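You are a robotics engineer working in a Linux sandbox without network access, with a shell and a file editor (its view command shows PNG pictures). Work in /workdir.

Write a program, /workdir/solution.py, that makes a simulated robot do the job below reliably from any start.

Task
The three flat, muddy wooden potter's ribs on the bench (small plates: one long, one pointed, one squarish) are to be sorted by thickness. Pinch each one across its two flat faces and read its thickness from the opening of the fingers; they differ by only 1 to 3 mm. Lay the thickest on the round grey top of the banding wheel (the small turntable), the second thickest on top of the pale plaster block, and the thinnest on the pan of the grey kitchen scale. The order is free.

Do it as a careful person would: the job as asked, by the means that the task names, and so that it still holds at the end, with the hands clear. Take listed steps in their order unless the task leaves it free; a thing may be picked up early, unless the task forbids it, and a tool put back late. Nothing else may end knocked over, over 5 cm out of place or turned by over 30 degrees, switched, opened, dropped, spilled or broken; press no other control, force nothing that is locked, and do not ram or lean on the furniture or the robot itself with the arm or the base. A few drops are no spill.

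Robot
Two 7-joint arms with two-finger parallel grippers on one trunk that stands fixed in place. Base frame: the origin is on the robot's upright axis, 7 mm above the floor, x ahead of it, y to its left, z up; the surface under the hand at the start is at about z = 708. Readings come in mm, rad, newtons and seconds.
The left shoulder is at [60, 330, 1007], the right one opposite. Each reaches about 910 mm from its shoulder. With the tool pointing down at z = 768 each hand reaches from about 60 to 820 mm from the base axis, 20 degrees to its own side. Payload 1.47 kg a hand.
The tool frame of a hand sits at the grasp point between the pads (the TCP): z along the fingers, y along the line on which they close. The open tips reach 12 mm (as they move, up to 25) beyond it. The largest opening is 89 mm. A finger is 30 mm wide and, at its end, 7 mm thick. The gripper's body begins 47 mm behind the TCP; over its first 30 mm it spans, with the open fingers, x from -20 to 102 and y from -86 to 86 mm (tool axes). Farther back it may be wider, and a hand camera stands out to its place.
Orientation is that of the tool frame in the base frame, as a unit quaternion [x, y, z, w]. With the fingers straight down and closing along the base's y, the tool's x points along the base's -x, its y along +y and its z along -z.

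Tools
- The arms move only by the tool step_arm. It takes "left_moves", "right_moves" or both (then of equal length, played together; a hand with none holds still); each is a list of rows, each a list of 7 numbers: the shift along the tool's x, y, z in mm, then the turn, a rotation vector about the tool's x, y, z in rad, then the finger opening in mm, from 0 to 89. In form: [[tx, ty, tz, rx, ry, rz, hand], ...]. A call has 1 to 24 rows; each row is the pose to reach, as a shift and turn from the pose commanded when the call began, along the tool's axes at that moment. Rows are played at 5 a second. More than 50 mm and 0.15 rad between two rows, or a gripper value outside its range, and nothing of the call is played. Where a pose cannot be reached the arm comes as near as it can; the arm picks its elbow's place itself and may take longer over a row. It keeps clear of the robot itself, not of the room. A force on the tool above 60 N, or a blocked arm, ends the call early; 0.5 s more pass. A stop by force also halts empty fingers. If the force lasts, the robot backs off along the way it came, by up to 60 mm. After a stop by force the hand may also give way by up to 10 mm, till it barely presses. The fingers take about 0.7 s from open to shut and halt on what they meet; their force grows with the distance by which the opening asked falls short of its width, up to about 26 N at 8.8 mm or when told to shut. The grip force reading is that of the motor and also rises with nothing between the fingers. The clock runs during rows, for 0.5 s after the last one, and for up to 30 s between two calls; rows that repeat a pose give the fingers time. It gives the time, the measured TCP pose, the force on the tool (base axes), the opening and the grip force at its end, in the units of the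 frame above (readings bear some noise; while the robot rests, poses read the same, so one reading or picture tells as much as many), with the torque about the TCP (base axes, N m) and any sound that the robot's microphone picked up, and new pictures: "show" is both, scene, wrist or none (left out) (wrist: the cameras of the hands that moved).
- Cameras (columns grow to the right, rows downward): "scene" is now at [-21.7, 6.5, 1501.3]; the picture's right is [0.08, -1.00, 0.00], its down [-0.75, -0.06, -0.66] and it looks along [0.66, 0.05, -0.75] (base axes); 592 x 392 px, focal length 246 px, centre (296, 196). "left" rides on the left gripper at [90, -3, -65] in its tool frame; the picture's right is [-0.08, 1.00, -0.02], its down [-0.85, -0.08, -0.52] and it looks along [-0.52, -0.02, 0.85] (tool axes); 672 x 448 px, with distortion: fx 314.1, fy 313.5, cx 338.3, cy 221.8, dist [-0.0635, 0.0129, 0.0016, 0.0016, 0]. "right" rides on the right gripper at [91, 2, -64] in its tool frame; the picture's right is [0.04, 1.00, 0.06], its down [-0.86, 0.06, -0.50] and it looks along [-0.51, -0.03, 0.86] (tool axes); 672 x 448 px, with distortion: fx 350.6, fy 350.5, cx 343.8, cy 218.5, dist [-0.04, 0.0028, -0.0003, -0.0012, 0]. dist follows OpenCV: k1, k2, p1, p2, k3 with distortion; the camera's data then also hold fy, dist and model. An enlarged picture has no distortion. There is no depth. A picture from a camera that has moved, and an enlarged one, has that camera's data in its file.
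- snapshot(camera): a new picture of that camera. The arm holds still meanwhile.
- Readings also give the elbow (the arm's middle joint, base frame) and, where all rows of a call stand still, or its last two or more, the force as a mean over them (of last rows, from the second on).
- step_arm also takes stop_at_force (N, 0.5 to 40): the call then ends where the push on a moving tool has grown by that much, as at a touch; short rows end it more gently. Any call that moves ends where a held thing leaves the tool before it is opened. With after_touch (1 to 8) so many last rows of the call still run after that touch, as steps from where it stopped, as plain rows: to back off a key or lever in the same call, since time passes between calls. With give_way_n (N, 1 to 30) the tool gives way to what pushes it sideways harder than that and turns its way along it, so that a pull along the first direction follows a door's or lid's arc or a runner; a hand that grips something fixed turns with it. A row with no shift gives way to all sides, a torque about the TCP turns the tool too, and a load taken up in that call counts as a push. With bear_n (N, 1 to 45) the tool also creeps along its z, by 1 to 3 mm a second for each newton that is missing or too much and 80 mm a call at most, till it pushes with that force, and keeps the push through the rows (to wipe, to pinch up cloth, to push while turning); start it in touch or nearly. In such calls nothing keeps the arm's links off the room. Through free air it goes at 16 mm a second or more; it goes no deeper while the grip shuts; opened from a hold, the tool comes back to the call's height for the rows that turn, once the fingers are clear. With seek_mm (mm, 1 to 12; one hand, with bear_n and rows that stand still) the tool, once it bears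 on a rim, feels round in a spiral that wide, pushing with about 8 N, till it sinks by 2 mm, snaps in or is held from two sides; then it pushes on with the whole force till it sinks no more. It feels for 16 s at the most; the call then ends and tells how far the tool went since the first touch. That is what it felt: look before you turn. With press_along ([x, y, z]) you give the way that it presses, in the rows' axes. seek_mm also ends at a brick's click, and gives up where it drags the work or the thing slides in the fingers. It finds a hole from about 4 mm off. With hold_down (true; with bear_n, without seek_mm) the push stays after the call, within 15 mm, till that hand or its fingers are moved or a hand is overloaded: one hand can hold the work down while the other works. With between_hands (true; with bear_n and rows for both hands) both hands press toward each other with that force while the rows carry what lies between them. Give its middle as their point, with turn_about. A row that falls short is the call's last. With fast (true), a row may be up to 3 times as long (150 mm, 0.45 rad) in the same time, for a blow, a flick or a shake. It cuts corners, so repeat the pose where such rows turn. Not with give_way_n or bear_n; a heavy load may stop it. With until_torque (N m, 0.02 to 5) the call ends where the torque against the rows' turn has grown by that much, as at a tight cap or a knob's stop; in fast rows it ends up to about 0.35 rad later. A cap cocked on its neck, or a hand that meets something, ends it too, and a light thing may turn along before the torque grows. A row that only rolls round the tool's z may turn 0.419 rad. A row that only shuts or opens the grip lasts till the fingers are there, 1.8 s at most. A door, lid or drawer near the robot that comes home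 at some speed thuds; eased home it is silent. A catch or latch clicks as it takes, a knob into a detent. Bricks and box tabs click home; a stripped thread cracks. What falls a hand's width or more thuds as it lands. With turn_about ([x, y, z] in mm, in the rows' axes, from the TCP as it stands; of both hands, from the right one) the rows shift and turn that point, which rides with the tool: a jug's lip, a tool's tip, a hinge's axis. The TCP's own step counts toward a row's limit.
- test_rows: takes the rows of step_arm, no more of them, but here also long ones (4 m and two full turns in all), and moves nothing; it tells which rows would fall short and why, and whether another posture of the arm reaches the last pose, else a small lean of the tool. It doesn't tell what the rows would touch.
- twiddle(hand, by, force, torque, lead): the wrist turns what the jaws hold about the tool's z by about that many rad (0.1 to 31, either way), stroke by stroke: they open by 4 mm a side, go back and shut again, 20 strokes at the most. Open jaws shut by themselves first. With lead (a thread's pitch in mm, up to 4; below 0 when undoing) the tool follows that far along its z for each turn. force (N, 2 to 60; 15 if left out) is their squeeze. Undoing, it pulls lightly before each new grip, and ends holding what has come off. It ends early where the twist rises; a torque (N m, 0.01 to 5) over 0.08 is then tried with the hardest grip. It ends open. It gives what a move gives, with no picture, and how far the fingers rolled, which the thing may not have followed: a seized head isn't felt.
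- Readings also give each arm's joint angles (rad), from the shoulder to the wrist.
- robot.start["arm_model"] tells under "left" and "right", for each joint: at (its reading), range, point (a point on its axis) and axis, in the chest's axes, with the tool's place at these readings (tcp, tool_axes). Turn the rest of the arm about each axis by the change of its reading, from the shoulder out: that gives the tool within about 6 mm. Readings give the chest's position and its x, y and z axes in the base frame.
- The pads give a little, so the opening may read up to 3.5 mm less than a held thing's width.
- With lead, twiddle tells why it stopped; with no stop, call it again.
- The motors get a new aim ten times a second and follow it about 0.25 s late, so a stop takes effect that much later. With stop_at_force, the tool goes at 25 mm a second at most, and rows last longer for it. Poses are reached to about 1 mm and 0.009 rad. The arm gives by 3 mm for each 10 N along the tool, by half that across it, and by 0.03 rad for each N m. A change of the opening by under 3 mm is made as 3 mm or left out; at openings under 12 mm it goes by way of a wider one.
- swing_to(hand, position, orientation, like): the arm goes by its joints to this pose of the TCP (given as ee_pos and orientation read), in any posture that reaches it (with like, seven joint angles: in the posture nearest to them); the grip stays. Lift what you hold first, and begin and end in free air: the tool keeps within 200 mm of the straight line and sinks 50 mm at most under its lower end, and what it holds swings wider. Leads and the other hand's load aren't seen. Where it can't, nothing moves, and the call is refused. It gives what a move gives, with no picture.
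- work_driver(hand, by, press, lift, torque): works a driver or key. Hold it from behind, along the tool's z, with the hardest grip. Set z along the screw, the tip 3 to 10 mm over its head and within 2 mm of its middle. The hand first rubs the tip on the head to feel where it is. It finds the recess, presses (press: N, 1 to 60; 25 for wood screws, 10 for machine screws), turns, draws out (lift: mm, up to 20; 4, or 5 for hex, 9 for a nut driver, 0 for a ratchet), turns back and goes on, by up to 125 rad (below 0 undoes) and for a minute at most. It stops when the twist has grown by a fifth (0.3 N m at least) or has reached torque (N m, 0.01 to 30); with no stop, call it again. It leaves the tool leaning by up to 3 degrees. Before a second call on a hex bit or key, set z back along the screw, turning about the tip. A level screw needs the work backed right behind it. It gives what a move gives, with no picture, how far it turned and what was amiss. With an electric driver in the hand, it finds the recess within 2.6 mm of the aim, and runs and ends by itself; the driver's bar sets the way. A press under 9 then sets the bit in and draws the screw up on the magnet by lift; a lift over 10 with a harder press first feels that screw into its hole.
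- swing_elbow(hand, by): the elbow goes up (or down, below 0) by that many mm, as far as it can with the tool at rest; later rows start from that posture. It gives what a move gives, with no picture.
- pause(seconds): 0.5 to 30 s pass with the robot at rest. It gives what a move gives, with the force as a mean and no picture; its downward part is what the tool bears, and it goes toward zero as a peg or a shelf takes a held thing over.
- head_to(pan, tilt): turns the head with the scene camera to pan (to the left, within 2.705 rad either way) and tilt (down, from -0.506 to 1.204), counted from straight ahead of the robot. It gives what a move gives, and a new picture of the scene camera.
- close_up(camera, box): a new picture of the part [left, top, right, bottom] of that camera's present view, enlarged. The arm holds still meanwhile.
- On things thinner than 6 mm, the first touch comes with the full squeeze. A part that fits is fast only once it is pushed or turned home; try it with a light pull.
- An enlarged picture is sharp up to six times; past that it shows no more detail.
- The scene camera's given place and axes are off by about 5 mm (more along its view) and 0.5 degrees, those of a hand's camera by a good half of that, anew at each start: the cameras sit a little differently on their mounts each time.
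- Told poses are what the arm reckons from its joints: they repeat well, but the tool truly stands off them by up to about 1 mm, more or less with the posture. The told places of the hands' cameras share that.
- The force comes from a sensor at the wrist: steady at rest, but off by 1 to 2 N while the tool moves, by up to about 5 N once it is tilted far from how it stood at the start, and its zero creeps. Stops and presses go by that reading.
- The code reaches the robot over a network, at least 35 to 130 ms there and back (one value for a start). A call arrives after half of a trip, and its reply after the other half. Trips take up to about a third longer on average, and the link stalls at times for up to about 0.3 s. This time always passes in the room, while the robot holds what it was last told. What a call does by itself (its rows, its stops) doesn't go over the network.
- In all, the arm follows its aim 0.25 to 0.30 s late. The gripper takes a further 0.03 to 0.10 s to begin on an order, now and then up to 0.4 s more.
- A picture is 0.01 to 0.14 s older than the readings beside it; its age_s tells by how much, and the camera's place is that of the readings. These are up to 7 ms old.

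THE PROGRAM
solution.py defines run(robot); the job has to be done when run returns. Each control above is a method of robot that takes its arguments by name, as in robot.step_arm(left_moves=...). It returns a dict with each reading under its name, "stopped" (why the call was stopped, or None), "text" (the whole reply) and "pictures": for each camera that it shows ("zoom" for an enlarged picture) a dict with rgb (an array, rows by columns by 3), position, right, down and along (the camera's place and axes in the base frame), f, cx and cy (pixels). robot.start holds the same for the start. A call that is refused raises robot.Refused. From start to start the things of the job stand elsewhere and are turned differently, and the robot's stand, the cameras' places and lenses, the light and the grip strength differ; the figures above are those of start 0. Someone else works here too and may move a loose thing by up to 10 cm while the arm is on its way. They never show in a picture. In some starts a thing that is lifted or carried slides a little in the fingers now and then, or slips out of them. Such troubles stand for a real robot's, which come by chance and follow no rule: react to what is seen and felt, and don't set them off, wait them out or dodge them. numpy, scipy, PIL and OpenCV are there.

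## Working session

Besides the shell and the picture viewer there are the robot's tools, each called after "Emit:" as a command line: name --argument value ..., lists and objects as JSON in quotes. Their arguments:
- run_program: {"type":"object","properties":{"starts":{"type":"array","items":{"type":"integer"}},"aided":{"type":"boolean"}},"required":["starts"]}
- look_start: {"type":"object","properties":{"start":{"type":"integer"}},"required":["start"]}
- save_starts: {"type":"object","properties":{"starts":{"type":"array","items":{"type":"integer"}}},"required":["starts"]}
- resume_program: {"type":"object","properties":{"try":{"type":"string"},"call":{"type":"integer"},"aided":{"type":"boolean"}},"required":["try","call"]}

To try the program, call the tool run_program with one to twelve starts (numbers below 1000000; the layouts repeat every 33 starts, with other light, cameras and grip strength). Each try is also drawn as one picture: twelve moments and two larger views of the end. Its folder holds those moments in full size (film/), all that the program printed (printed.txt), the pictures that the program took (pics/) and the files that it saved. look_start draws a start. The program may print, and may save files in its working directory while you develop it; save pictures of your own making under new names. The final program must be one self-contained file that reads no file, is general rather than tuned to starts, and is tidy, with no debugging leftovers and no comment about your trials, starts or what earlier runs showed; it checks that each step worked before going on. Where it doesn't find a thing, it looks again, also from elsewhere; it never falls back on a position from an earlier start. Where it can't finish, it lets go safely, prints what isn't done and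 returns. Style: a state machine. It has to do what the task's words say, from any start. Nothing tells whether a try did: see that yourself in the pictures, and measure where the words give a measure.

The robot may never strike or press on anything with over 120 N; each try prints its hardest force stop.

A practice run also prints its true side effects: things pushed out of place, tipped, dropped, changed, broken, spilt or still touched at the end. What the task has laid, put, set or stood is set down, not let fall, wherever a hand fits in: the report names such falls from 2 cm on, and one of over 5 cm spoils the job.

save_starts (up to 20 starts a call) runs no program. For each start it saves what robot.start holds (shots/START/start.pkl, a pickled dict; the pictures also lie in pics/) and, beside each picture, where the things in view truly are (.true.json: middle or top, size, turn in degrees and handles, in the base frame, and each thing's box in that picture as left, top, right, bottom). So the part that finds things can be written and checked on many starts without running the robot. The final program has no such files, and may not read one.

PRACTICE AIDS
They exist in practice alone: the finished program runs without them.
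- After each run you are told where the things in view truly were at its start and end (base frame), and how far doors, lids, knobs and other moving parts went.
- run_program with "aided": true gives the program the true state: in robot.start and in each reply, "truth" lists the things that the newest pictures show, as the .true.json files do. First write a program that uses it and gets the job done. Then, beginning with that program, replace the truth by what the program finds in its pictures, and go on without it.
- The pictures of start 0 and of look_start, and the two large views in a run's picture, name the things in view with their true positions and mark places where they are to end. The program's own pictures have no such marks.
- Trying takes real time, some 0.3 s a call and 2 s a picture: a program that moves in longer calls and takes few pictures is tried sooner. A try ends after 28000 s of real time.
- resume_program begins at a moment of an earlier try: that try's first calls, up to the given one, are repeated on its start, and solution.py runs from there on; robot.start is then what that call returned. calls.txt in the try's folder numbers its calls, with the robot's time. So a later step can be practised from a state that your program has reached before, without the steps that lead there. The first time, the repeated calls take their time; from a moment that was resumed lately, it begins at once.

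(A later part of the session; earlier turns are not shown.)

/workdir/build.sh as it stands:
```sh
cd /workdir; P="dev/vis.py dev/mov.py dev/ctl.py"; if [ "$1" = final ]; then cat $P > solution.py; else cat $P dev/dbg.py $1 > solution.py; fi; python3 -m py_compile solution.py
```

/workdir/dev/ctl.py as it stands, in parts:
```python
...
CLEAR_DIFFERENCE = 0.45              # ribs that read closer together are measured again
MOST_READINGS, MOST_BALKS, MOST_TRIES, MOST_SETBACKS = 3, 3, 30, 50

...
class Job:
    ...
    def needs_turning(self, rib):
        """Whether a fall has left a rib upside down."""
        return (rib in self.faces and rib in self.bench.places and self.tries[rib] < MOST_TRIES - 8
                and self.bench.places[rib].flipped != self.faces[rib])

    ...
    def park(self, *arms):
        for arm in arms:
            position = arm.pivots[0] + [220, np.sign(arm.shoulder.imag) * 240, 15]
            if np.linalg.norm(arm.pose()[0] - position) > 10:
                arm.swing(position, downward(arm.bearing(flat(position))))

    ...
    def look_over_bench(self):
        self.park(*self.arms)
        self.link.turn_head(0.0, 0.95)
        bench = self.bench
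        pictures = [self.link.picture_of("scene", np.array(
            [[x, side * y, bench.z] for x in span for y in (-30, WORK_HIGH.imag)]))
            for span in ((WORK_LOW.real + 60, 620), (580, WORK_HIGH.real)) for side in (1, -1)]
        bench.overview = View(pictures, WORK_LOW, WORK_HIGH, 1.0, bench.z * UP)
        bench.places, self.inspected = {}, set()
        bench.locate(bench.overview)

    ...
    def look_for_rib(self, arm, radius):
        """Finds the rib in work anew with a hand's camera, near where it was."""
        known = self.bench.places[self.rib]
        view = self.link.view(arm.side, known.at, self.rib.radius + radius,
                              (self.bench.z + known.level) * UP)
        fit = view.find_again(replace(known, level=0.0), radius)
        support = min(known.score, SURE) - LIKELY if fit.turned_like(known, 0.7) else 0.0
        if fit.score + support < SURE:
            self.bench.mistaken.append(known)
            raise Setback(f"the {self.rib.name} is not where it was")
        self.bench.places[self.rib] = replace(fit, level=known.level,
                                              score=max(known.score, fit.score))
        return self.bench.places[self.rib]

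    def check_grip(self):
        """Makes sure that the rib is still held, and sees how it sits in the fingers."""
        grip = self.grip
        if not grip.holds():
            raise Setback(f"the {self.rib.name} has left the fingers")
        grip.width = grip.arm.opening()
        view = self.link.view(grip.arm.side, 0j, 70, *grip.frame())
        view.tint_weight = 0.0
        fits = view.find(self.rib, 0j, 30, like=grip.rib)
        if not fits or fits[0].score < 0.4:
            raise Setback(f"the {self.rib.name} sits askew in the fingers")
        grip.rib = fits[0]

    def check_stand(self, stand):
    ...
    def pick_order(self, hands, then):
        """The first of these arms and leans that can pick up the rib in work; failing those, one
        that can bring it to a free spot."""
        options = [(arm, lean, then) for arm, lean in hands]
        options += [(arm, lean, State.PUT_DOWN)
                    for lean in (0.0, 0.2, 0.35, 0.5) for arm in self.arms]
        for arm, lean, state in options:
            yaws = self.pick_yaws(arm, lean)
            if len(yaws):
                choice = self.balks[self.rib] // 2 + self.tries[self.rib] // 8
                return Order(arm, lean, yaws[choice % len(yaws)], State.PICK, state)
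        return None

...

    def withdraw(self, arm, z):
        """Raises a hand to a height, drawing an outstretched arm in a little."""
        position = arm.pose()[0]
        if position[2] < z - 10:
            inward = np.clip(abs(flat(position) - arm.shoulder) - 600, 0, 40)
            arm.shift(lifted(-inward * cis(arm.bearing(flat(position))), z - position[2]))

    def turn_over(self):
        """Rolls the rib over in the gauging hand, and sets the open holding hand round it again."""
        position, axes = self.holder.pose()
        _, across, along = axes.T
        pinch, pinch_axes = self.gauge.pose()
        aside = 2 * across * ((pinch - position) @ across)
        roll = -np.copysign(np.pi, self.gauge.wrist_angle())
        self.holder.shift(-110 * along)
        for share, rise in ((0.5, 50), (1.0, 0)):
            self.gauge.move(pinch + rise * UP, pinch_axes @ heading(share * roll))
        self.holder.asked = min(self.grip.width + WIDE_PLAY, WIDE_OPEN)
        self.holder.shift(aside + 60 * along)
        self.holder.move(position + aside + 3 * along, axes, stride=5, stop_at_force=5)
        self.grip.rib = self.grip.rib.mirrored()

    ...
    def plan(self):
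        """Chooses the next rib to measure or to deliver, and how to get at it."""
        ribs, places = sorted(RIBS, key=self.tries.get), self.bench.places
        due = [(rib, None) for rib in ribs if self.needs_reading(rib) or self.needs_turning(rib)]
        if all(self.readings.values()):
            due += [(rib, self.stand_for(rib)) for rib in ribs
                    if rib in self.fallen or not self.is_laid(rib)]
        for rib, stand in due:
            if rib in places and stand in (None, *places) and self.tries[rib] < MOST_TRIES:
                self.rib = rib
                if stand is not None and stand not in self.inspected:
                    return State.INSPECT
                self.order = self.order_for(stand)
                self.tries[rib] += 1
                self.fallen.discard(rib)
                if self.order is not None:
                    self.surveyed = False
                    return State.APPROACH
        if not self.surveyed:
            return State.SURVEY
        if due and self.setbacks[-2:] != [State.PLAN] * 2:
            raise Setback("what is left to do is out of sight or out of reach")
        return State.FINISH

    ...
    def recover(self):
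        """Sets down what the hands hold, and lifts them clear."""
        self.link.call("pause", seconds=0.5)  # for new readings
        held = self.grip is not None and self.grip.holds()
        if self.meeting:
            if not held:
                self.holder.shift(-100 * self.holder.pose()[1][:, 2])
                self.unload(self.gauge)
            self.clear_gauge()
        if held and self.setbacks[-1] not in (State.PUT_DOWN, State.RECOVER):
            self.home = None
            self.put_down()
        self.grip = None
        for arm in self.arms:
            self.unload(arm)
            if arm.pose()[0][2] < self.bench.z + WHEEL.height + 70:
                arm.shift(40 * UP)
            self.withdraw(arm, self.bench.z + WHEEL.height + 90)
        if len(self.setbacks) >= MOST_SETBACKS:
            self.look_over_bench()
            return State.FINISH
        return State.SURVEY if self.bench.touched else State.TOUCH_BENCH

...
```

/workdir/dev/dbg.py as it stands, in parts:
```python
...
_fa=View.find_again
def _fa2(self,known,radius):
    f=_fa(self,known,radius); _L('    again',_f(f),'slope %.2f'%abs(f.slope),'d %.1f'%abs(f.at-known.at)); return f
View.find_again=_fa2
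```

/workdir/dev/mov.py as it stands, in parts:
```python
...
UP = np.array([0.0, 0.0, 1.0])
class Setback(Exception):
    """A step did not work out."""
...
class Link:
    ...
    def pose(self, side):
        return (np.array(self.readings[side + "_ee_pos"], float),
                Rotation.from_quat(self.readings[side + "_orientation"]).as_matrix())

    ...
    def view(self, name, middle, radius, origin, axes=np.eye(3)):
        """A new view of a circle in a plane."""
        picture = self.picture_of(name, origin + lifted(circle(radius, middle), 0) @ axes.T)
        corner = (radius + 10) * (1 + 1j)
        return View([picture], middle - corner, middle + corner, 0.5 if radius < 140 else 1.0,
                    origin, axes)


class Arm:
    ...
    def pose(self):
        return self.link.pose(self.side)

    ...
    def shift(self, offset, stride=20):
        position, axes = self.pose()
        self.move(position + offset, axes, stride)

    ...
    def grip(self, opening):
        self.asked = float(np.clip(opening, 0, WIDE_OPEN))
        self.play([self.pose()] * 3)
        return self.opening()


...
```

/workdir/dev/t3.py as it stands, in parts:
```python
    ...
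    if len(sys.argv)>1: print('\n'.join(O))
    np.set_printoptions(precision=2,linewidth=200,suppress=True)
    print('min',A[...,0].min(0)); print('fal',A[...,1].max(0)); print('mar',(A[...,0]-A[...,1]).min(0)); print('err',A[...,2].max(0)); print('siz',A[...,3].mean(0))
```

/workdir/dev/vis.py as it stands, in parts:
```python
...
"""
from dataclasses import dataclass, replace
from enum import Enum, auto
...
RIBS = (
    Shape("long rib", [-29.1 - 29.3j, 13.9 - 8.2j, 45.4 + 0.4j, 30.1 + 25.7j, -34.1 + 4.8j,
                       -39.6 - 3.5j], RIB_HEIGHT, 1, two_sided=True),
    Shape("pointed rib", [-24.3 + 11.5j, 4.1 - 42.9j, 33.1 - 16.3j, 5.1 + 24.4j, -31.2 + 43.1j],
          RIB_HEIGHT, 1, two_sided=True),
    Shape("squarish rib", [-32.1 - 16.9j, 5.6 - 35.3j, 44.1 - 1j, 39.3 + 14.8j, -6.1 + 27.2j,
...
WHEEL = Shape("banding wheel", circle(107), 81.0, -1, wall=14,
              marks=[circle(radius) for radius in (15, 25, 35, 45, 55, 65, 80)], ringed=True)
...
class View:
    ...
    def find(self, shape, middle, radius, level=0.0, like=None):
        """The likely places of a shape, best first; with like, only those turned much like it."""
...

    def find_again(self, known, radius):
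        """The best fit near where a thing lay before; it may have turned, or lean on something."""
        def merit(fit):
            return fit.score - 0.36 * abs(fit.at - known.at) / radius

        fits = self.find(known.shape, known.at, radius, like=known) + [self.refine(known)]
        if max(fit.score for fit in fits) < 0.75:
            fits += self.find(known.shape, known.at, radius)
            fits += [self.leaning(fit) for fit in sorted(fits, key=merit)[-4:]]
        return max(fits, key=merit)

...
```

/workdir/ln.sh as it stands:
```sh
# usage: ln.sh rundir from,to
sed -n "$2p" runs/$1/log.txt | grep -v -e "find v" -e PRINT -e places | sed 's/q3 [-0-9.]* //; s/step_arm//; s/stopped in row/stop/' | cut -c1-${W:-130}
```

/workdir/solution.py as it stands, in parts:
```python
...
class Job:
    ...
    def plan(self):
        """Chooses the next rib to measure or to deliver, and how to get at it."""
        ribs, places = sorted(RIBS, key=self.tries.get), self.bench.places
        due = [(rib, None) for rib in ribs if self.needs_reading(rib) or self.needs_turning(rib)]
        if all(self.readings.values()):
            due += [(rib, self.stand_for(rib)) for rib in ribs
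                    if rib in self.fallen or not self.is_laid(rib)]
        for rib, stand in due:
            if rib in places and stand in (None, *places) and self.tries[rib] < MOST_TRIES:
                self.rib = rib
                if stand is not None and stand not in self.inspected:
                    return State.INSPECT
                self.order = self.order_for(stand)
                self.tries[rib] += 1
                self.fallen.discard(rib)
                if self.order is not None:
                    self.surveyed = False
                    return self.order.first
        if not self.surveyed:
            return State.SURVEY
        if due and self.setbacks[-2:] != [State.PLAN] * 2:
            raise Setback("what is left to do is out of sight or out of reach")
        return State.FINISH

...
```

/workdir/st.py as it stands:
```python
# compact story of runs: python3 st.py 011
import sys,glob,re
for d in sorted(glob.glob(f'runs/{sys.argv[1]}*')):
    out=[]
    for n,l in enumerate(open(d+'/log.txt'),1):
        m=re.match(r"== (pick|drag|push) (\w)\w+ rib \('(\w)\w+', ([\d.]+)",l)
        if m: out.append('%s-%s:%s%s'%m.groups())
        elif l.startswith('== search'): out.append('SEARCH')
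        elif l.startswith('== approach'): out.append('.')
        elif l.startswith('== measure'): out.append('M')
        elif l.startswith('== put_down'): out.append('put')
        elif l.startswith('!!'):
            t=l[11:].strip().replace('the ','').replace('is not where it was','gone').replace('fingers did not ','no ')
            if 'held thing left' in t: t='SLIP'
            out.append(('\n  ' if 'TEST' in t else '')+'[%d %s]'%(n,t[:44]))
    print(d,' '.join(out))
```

```bash
cd /workdir; sed -i 's/                    return self.order.first/                    return State.APPROACH/' dev/ctl.py; sed -n 992,1016p runs/015_start3/log.txt | cut -c1-140; sed -n 1214,1220p runs/015_start3/log.txt | cut -c1-140; n=$(sed -n 1000,1005p runs/015_start3/log.txt | grep -o '#[0-9]*' | tail -1 | tr -d '#'); echo $n; sed -n "$((n-1)),$((n+4))p" runs/015_start3/calls.txt | cut -c1-300
```

```text
     TRUE pointe [414.0, 29.0, 763.0] -15.0 180
  #492 1071.3 step_arm r [414.3, 28.1, 745.1] op 38.4 F [-0.5, 0.2, 0.5] g 27.6 q3 0.56 q7 0.35  
     TRUE pointe [413.0, 28.0, 724.0] -15.0 180
  #493 1073.6 step_arm r [415.7, 29.5, 731.1] op 38.4 F [-0.4, 0.3, 1.1] g 28.3 q3 0.53 q7 0.37 stopped in row 8 (right hand): the force on 
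     TRUE pointe [414.0, 29.0, 710.0] -15.0 180
  #494 1074.9 step_arm r [415.7, 29.5, 731.2] op 52.4 F [-0.4, 0.0, 0.4] g 0.1 q3 0.53 q7 0.37  
     TRUE pointe [414.0, 29.0, 709.0] -15.0 180
  #495 1076.3 step_arm r [414.7, 28.7, 755.4] op 52.4 F [-0.2, 0.0, 0.4] g 0.0 q3 0.57 q7 0.34  
  #496 1078.0 step_arm r [415.2, 28.9, 852.8] op 88.7 F [0.0, -0.2, 0.6] g 0.1 q3 0.70 q7 0.20  
== plan pointed rib ('right', 0.0) bench 706.7 cpu 189
== pick pointed rib ('left', 0.0) bench 706.7 cpu 189
  #497 1083.5 step_arm l [389.5, 137.1, 845.4] op 56.7 F [-0.3, 1.6, 2.3] g 0.0 q3 1.09 q7 1.13  
  #498 1084.4 step_arm l [398.4, 114.7, 834.5] op 56.7 F [-9.0, 16.2, 14.0] g 0.0 q3 1.17 q7 1.19  
!! SETBACK the left hand fell short of its aim
PRINT PICK: the left hand fell short of its aim
== recover pointed rib ('left', 0.0) bench 706.7 cpu 189
  #499 1085.5 pause r [420.2, 17.2, 843.7] op 85.6 F [8.4, -15.8, -12.7] g 0.0 q3 0.69 q7 0.18  
  #500 1086.7 step_arm l [395.3, 114.3, 860.8] op 56.7 F [2.7, 8.1, -2.7] g 0.0 q3 1.12 q7 1.18  
!! SETBACK the left hand fell short of its aim
PRINT RECOVER: the left hand fell short of its aim
== recover pointed rib ('left', 0.0) bench 706.7 cpu 189
  #501 1087.7 pause r [415.7, 27.3, 853.3] op 88.7 F [-2.9, -7.8, 4.3] g 0.0 q3 0.70 q7 0.18  
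  #502 1088.5 step_arm l [395.2, 114.3, 860.8] op 56.7 F [2.5, 8.0, -2.7] g 0.0 q3 1.12 q7 1.18  
!! SETBACK the left hand fell short of its aim
PRINT RECOVER: the left hand fell short of its aim
  #582 1161.1 step_arm l [395.4, 114.3, 861.1] op 56.7 F [2.5, 8.1, -3.3] g 0.0 q3 1.12 q7 1.18  
!! SETBACK the left hand fell short of its aim
PRINT RECOVER: the left hand fell short of its aim
== recover pointed rib ('left', 0.0) bench 706.7 cpu 190
  #583 1162.1 pause r [415.8, 27.3, 853.5] op 88.7 F [-2.6, -8.0, 4.6] g 0.0 q3 0.71 q7 0.18  
  #584 1162.9 step_arm l [395.4, 114.3, 861.1] op 56.7 F [2.6, 8.1, -3.2] g 0.0 q3 1.12 q7 1.18  
!! SETBACK the left hand fell short of its aim
498
497 1083.5 s step_arm
498 1084.4 s step_arm
499 1085.5 s pause
500 1086.7 s step_arm
501 1087.7 s pause
502 1088.5 s step_arm
```

```bash
cd /workdir; python3 - <<'EOF'
def sub(s,a,b):
    assert s.count(a)==1,(s.count(a),a)
    return s.replace(a,b)
s=open('dev/ctl.py').read()
if 'suppress' not in s:
    s=sub(s,'''                self.holder.shift(-100 * self.holder.pose()[1][:, 2])
''','''                with suppress(Setback):
                    self.holder.shift(-100 * self.holder.pose()[1][:, 2])
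''')
    s=sub(s,'''            if arm.pose()[0][2] < self.bench.z + WHEEL.height + 70:
                arm.shift(40 * UP)
            self.withdraw(arm, self.bench.z + WHEEL.height + 90)
''','''            self.lift_clear(arm)
''')
    s=sub(s,'''    def turn_over(self):''','''    def lift_clear(self, arm):
        """Raises a hand over the things on the bench, even if it can't keep its course."""
        z = self.bench.z + WHEEL.height + 90
        for stage in (min(arm.pose()[0][2] + 40, z), z):
            with suppress(Setback):
                self.withdraw(arm, stage, inward=40 * (stage == z))
        if arm.pose()[0][2] < z - 60:
            raise Setback(f"the {arm.side} hand does not come free")

    def turn_over(self):''')
    s=sub(s,"    def withdraw(self, arm, z):","    def withdraw(self, arm, z, inward=40):")
    s=sub(s,"- 600, 0, 40)","- 600, 0, inward)")
    s=sub(s,"        self.park(*self.arms)\n","        self.park(self.gauge, self.holder)\n")
    open('dev/ctl.py','w').write(s)
    v=open('dev/vis.py').read()
    v=sub(v,"from dataclasses import","from contextlib import suppress\nfrom dataclasses import")
    open('dev/vis.py','w').write(v)
EOF
grep -n "State.APPROACH" dev/ctl.py; sh build.sh dev/stress.py
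```

```text
564:                    return State.APPROACH
```

Emit:
run_program --starts '[3,18]' --aided true

```text
start 3: the program ran to its end; ended at 1399 s after 743 calls; force stops 0; side effects: none; picture: runs/016_start3/film.png
truly, at the start (base frame, mm): long wooden rib middle [413.0, 395.0, 710.0], turned -120.0 degrees; banding wheel top [709.0, 190.0, 787.0], turned -91.0 degrees; pointed wooden rib middle [329.0, 245.0, 709.0], turned 97.0 degrees; plaster block middle [630.0, -215.0, 723.0], turned -59.0 degrees; square wooden rib middle [300.0, 94.0, 709.0], turned 12.0 degrees; kitchen scale pan top [653.0, -15.0, 724.0], turned -67.0 degrees; middle-sized clay ball middle [580.0, 411.0, 737.0]; kitchen scale tare button middle [579.0, -106.0, 726.0], slid to -0.0 (shut 0.0, open 2.0); calliper leg middle [489.0, 261.0, 715.0], turned to 0.0 degrees (shut 0.0, open 70.0); lid callipers middle [521.0, 231.0, 709.0], turned -111.0 degrees; kitchen scale middle [637.0, -22.0, 715.0], turned -67.0 degrees; small clay ball middle [700.0, 396.0, 734.0]; muddy round sponge middle [516.0, 634.0, 718.0]; banding wheel top middle [709.0, 190.0, 779.0], turned to -0.0 degrees (shut 0.0, open 360.0); small clay lump middle [635.0, 600.0, 720.0]; dry clay scrap middle [631.0, 625.0, 712.0], turned -112.0 degrees
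truly, at the end (base frame, mm): long wooden rib middle [714.0, 187.0, 791.0], turned -34.0 degrees; banding wheel top [709.0, 190.0, 787.0], turned -93.0 degrees; pointed wooden rib middle [635.0, -215.0, 743.0], turned 110.0 degrees; plaster block middle [630.0, -215.0, 723.0], turned -59.0 degrees; square wooden rib middle [657.0, -15.0, 727.0], turned 49.0 degrees; kitchen scale pan top [653.0, -15.0, 724.0], turned -67.0 degrees; wet clay dab middle [478.0, 701.0, 719.0]; muddy round sponge middle [516.0, 634.0, 718.0]; middle-sized clay ball middle [580.0, 411.0, 737.0]
truly, parts that move: kitchen scale tare button slides from 0 (shut) to 2 (open) mm: -0 at the start, -0 to -0 on the way, -0 at the end; calliper leg turns from 0 (shut) to 70 (open) degrees: 0 at the start, 0 to 0.5 on the way, 0.5 at the end; banding wheel top turns from 0 (shut) to 360 (open) degrees: -0 at the start, -1.8 to -0 on the way, -1.8 at the end; top bench drawer slides from 0 (shut) to 360 (open) mm: 0 at the start, 0 to 0 on the way, 0 at the end; left cupboard door turns from 0 (shut) to 100 (open) degrees: 0 at the start, 0 to 0 on the way, 0 at the end; middle bench drawer slides from 0 (shut) to 360 (open) mm: 0 at the start, 0 to 0 on the way, 0 at the end

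start 18: the program ran to its end; ended at 1116 s after 678 calls; force stops 0; side effects: none; picture: runs/016_start18/film.png
truly, at the start (base frame, mm): long wooden rib middle [460.0, 189.0, 715.0], turned -137.0 degrees; banding wheel top [804.0, 94.0, 792.0], turned -77.0 degrees; pointed wooden rib middle [388.0, 39.0, 714.0], turned -148.0 degrees; plaster block middle [431.0, -358.0, 728.0], turned 99.0 degrees; square wooden rib middle [386.0, -97.0, 714.0], turned 11.0 degrees; kitchen scale pan top [719.0, -267.0, 729.0], turned -99.0 degrees; kitchen scale tare button middle [608.0, -306.0, 730.0], slid to -0.0 (shut 0.0, open 2.0); calliper leg middle [603.0, -85.0, 719.0], turned to 0.0 degrees (shut 0.0, open 70.0); lid callipers middle [642.0, -65.0, 714.0], turned -40.0 degrees; banding wheel top middle [804.0, 94.0, 784.0], turned to -0.0 degrees (shut 0.0, open 360.0); kitchen scale middle [701.0, -264.0, 720.0], turned -99.0 degrees; red glaze brush middle [673.0, -428.0, 718.0], turned -14.0 degrees; middle-sized clay ball middle [703.0, 316.0, 742.0]; black slip brush middle [659.0, -491.0, 718.0], turned 2.0 degrees; banding wheel middle [804.0, 94.0, 736.0], turned -77.0 degrees
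truly, at the end (base frame, mm): long wooden rib middle [796.0, 94.0, 796.0], turned -37.0 degrees; banding wheel top [804.0, 94.0, 792.0], turned -77.0 degrees; pointed wooden rib middle [426.0, -357.0, 748.0], turned -91.0 degrees; plaster block middle [431.0, -358.0, 728.0], turned 99.0 degrees; square wooden rib middle [712.0, -267.0, 732.0], turned -156.0 degrees; kitchen scale pan top [719.0, -268.0, 729.0], turned -98.0 degrees
truly, parts that move: kitchen scale tare button slides from 0 (shut) to 2 (open) mm: -0 at the start, -0 to -0 on the way, -0 at the end; calliper leg turns from 0 (shut) to 70 (open) degrees: 0 at the start, 0 to 0.5 on the way, -0 at the end; banding wheel top turns from 0 (shut) to 360 (open) degrees: -0 at the start, -0 to 0.5 on the way, 0.5 at the end; top bench drawer slides from 0 (shut) to 360 (open) mm: 0 at the start, 0 to 0 on the way, 0 at the end; middle bench drawer slides from 0 (shut) to 360 (open) mm: 0 at the start, 0 to 0 on the way, 0 at the end; left cupboard door turns from 0 (shut) to 100 (open) degrees: 0 at the start, 0 to 0 on the way, 0 at the end
```

```bash
cd /workdir; python3 st.py 016
```

```text
runs/016_start18 . . pick-p:r0.0 . pick-s:r0.0 . . pick-p:r0.0 . . . drag-p:r0.0 . . . pick-p:r0.0 . . . drag-p:r0.0 . . . pick-p:r0.0 . drag-s:r0.0 . . . pick-l:l0.3 . pick-l:l0.0 M put . . pick-s:r0.0 . . pick-s:r0.3 . . pick-s:r0.0 . pick-l:l0.2 . . pick-l:l0.0 [938 too little of long rib stands out of fingers] put . . pick-l:l0.0 M put . . pick-l:l0.3 . . pick-l:l0.2 [1146 no close on long rib] . . pick-l:l0.2 [1201 no close on long rib] . . pick-l:l0.3 [1256 no close on long rib] . drag-l:r0.0 . . pick-l:l0.2
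runs/016_start3 . . . pick-s:r0.0 [64 squarish rib gone] . pick-l:l0.0 . pick-p:r0.0 . push-p:r0.0 . drag-p:r0.0 . pick-p:l0.0 M put . pick-s:r0.0 . [406 long rib gone] . drag-s:l0.0 . pick-l:l0.2 . pick-l:l0.0 M put . drag-s:l0.0 . pick-s:r0.0 . pick-l:l0.0 . pick-p:r0.0 . push-s:r0.0 . pick-l:l0.0 [875 no close on long rib] . drag-p:r0.0 . pick-s:r0.1 . pick-l:l0.0 [1013 no get down beside long rib] . pick-p:r0.0 . . drag-p:r0.0 . pick-p:l0.0 M put . pick-s:r0.0 [1227 squarish rib sits askew in fingers] put [1246 squarish rib did not touch down as it should] [1247 squarish rib did not touch down as it should] . pick-l:l0.0 [1295 no close on long rib] . pick-s:r0.0 . drag-l:l0.0 . pick-l:l0.0 . pick-p:r0.0
```

```bash
cd /workdir; sh ln.sh 016_start3 30,64 | grep -E "again|TRUE|==" | cut -c1-90; echo; sh ln.sh 016_start18 1128,1146 | cut -c1-100; echo; sed -n 918,938p runs/016_start18/log.txt | grep -E "find|again|SETB"| cut -c1-100; c=$(sed -n 1128,1146p runs/016_start18/log.txt | grep -o "find v[0-9]*" | tail -1| tr -dc 0-9); d=$(sed -n 55,64p runs/016_start3/log.txt | grep -o "find v[0-9]*" | tail -1| tr -dc 0-9); cd dev; python3 rv.py 016_start18:$c 016_start3:$d
```

```text
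== plan long rib None bench 706.8 cpu 9
== approach long rib ('left', 0.0) bench 706.8 cpu 10
    again long (415.1,396.9) yaw-120 sz1.06 lv0 s0.82 slope 0.00 d 10.9
== plan long rib ('left', 0.0) bench 706.8 cpu 10
== inspect pointed rib ('left', 0.0) bench 706.8 cpu 10
== plan pointed rib ('left', 0.0) bench 706.8 cpu 10
== approach pointed rib ('right', 0.0) bench 706.8 cpu 10
    again point(332.0,243.7) yaw96 sz1.05 lv0 s0.89 slope 0.00 d 10.0
== plan pointed rib ('right', 0.0) bench 706.8 cpu 10
== inspect squarish rib ('right', 0.0) bench 706.8 cpu 10
== plan squarish rib ('right', 0.0) bench 706.8 cpu 11
== approach squarish rib ('right', 0.0) bench 706.8 cpu 11
    again squar(299.3,95.1) yaw12 sz1.00 lv0 s0.88 slope 0.00 d 5.6
== pick squarish rib ('right', 0.0) bench 706.8 cpu 11
     TRUE square [334.0, 7.0, 709.0] 12.0 0
    again squar(283.8,93.1) yaw-90 sz1.04 lv0 s0.23 slope 0.00 d 15.6

    again long (609.7,-89.7) yaw-66 sz1.05 lv0 s0.89 slope 0.00 d 12.2
== plan long rib ('left', 0.2) bench 711.4 cpu 157
== approach long rib ('left', 0.2) bench 711.4 cpu 158
  #560 928.5 swing_to l [606.0, -86.1, 857.9] op 88.4 F [0.3, -0.7, 0.2] g 0.0 q7 -0.14  
    again long (610.6,-89.4) yaw-66 sz1.05 lv0 s0.90 slope 0.00 d 1.0
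== pick long rib ('left', 0.2) bench 711.4 cpu 158
  #562 929.9  l [607.6, -84.7, 808.7] op 51.6 F [-0.1, -0.5, -0.4] g 0.0 q7 -0.13  
  #563 932.2  l [607.5, -86.2, 763.6] op 51.6 F [-0.2, -0.4, 0.0] g 0.0 q7 -0.13  
    again long (609.8,-88.9) yaw-66 sz1.06 lv0 s0.89 slope 0.00 d 1.0
  #565 933.2  l [606.6, -84.8, 758.2] op 51.6 F [0.1, -0.5, 0.0] g 0.0 q7 -0.13  
  #566 936.1  l [607.6, -84.4, 736.3] op 51.6 F [0.3, -0.6, 0.3] g 0.0 q7 -0.14 stop 11 (left hand):
  #567 936.8  l [607.3, -84.3, 738.4] op 51.6 F [0.0, -0.3, -0.3] g 0.1 q7 -0.14  
  #568 942.8  l [607.6, -84.4, 739.1] op 40.0 F [0.2, -0.6, 1.0] g 28.5 q7 -0.14  
     TRUE long w [612.0, -96.0, 716.0] -66.0 2
  #569 944.2  l [607.1, -85.2, 738.4] op 50.0 F [0.0, -0.4, -0.5] g 0.1 q7 -0.13  
     TRUE long w [611.0, -96.0, 715.0] -66.0 0
!! SETBACK the fingers did not close on the long rib

    find v97 r30 long (-1.3,2.5) yaw18F sz1.08 lv0 s0.64 next 0.38 
    find v98 r30 long (6.8,4.2) yaw22F sz0.91 lv0 s0.59 next 0.36 
!! SETBACK too little of the long rib stands out of the fingers
```

View /workdir/a.png

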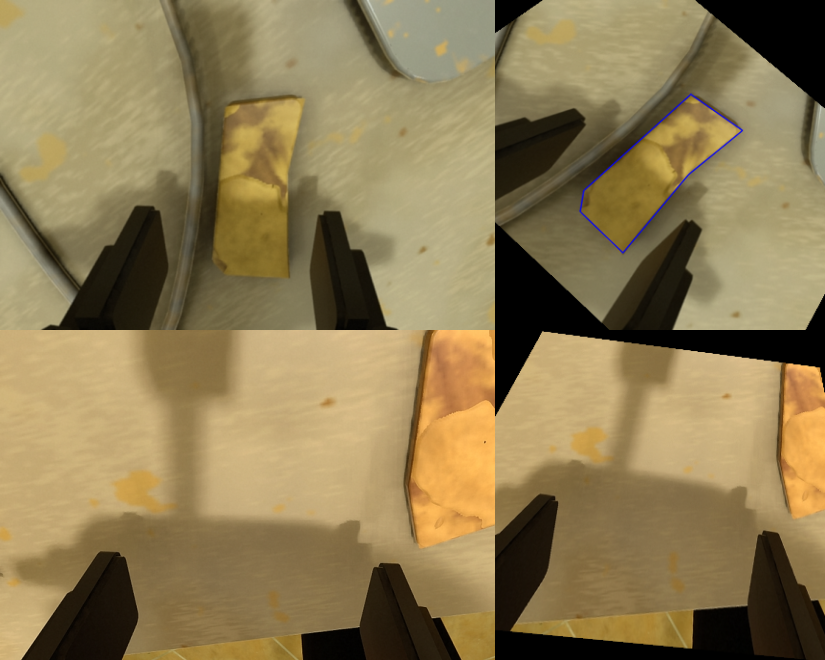

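```bash
cd /workdir; python3 - <<'EOF'
def sub(s,a,b):
    assert s.count(a)==1,(s.count(a),a)
    return s.replace(a,b)
v=open('dev/vis.py').read()
v=sub(v,'''    def find_again(self, known, radius):
        """The best fit near where a thing lay before; it may have turned, or lean on something."""''','''    def find_again(self, known, radius, loose):
        """The best fit near where a thing was before; a loose one may have turned, or may lean."""''')
v=sub(v,"        if max(fit.score for fit in fits) < 0.75:","        if loose and max(fit.score for fit in fits) < 0.75:")
open('dev/vis.py','w').write(v)
s=open('dev/ctl.py').read()
s=sub(s,"level=0.0), radius)","level=0.0), radius, loose=True)")
s=sub(s,'''        fits = view.find(self.rib, 0j, 30, like=grip.rib)
        if not fits or fits[0].score < 0.4:
            raise Setback(f"the {self.rib.name} sits askew in the fingers")
        grip.rib = fits[0]
''','''        fit = view.find_again(grip.rib, 30, loose=False)
        if fit.score < 0.4:
            raise Setback(f"the {self.rib.name} sits askew in the fingers")
        grip.rib = fit
''')
s=sub(s,"3, 3, 30, 50","3, 3, 50, 50")
s=sub(s,"MOST_TRIES - 8","MOST_TRIES - 12")
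s=sub(s,"sorted(RIBS, key=self.tries.get), self.bench.places","sorted(RIBS, key=lambda rib: self.tries[rib] // 5), self.bench.places")
s=sub(s,"self.tries[self.rib] // 8","self.tries[self.rib] // 12")
open('dev/ctl.py','w').write(s)
d=open('dev/dbg.py').read()
d=d.replace("def _fa2(self,known,radius):","def _fa2(self,known,radius,loose):").replace("_fa(self,known,radius)","_fa(self,known,radius,loose)")
open('dev/dbg.py','w').write(d)
EOF
awk 'length>100{print FILENAME": "FNR}' dev/vis.py dev/mov.py dev/ctl.py; sh build.sh
```

```text
(no output)
```

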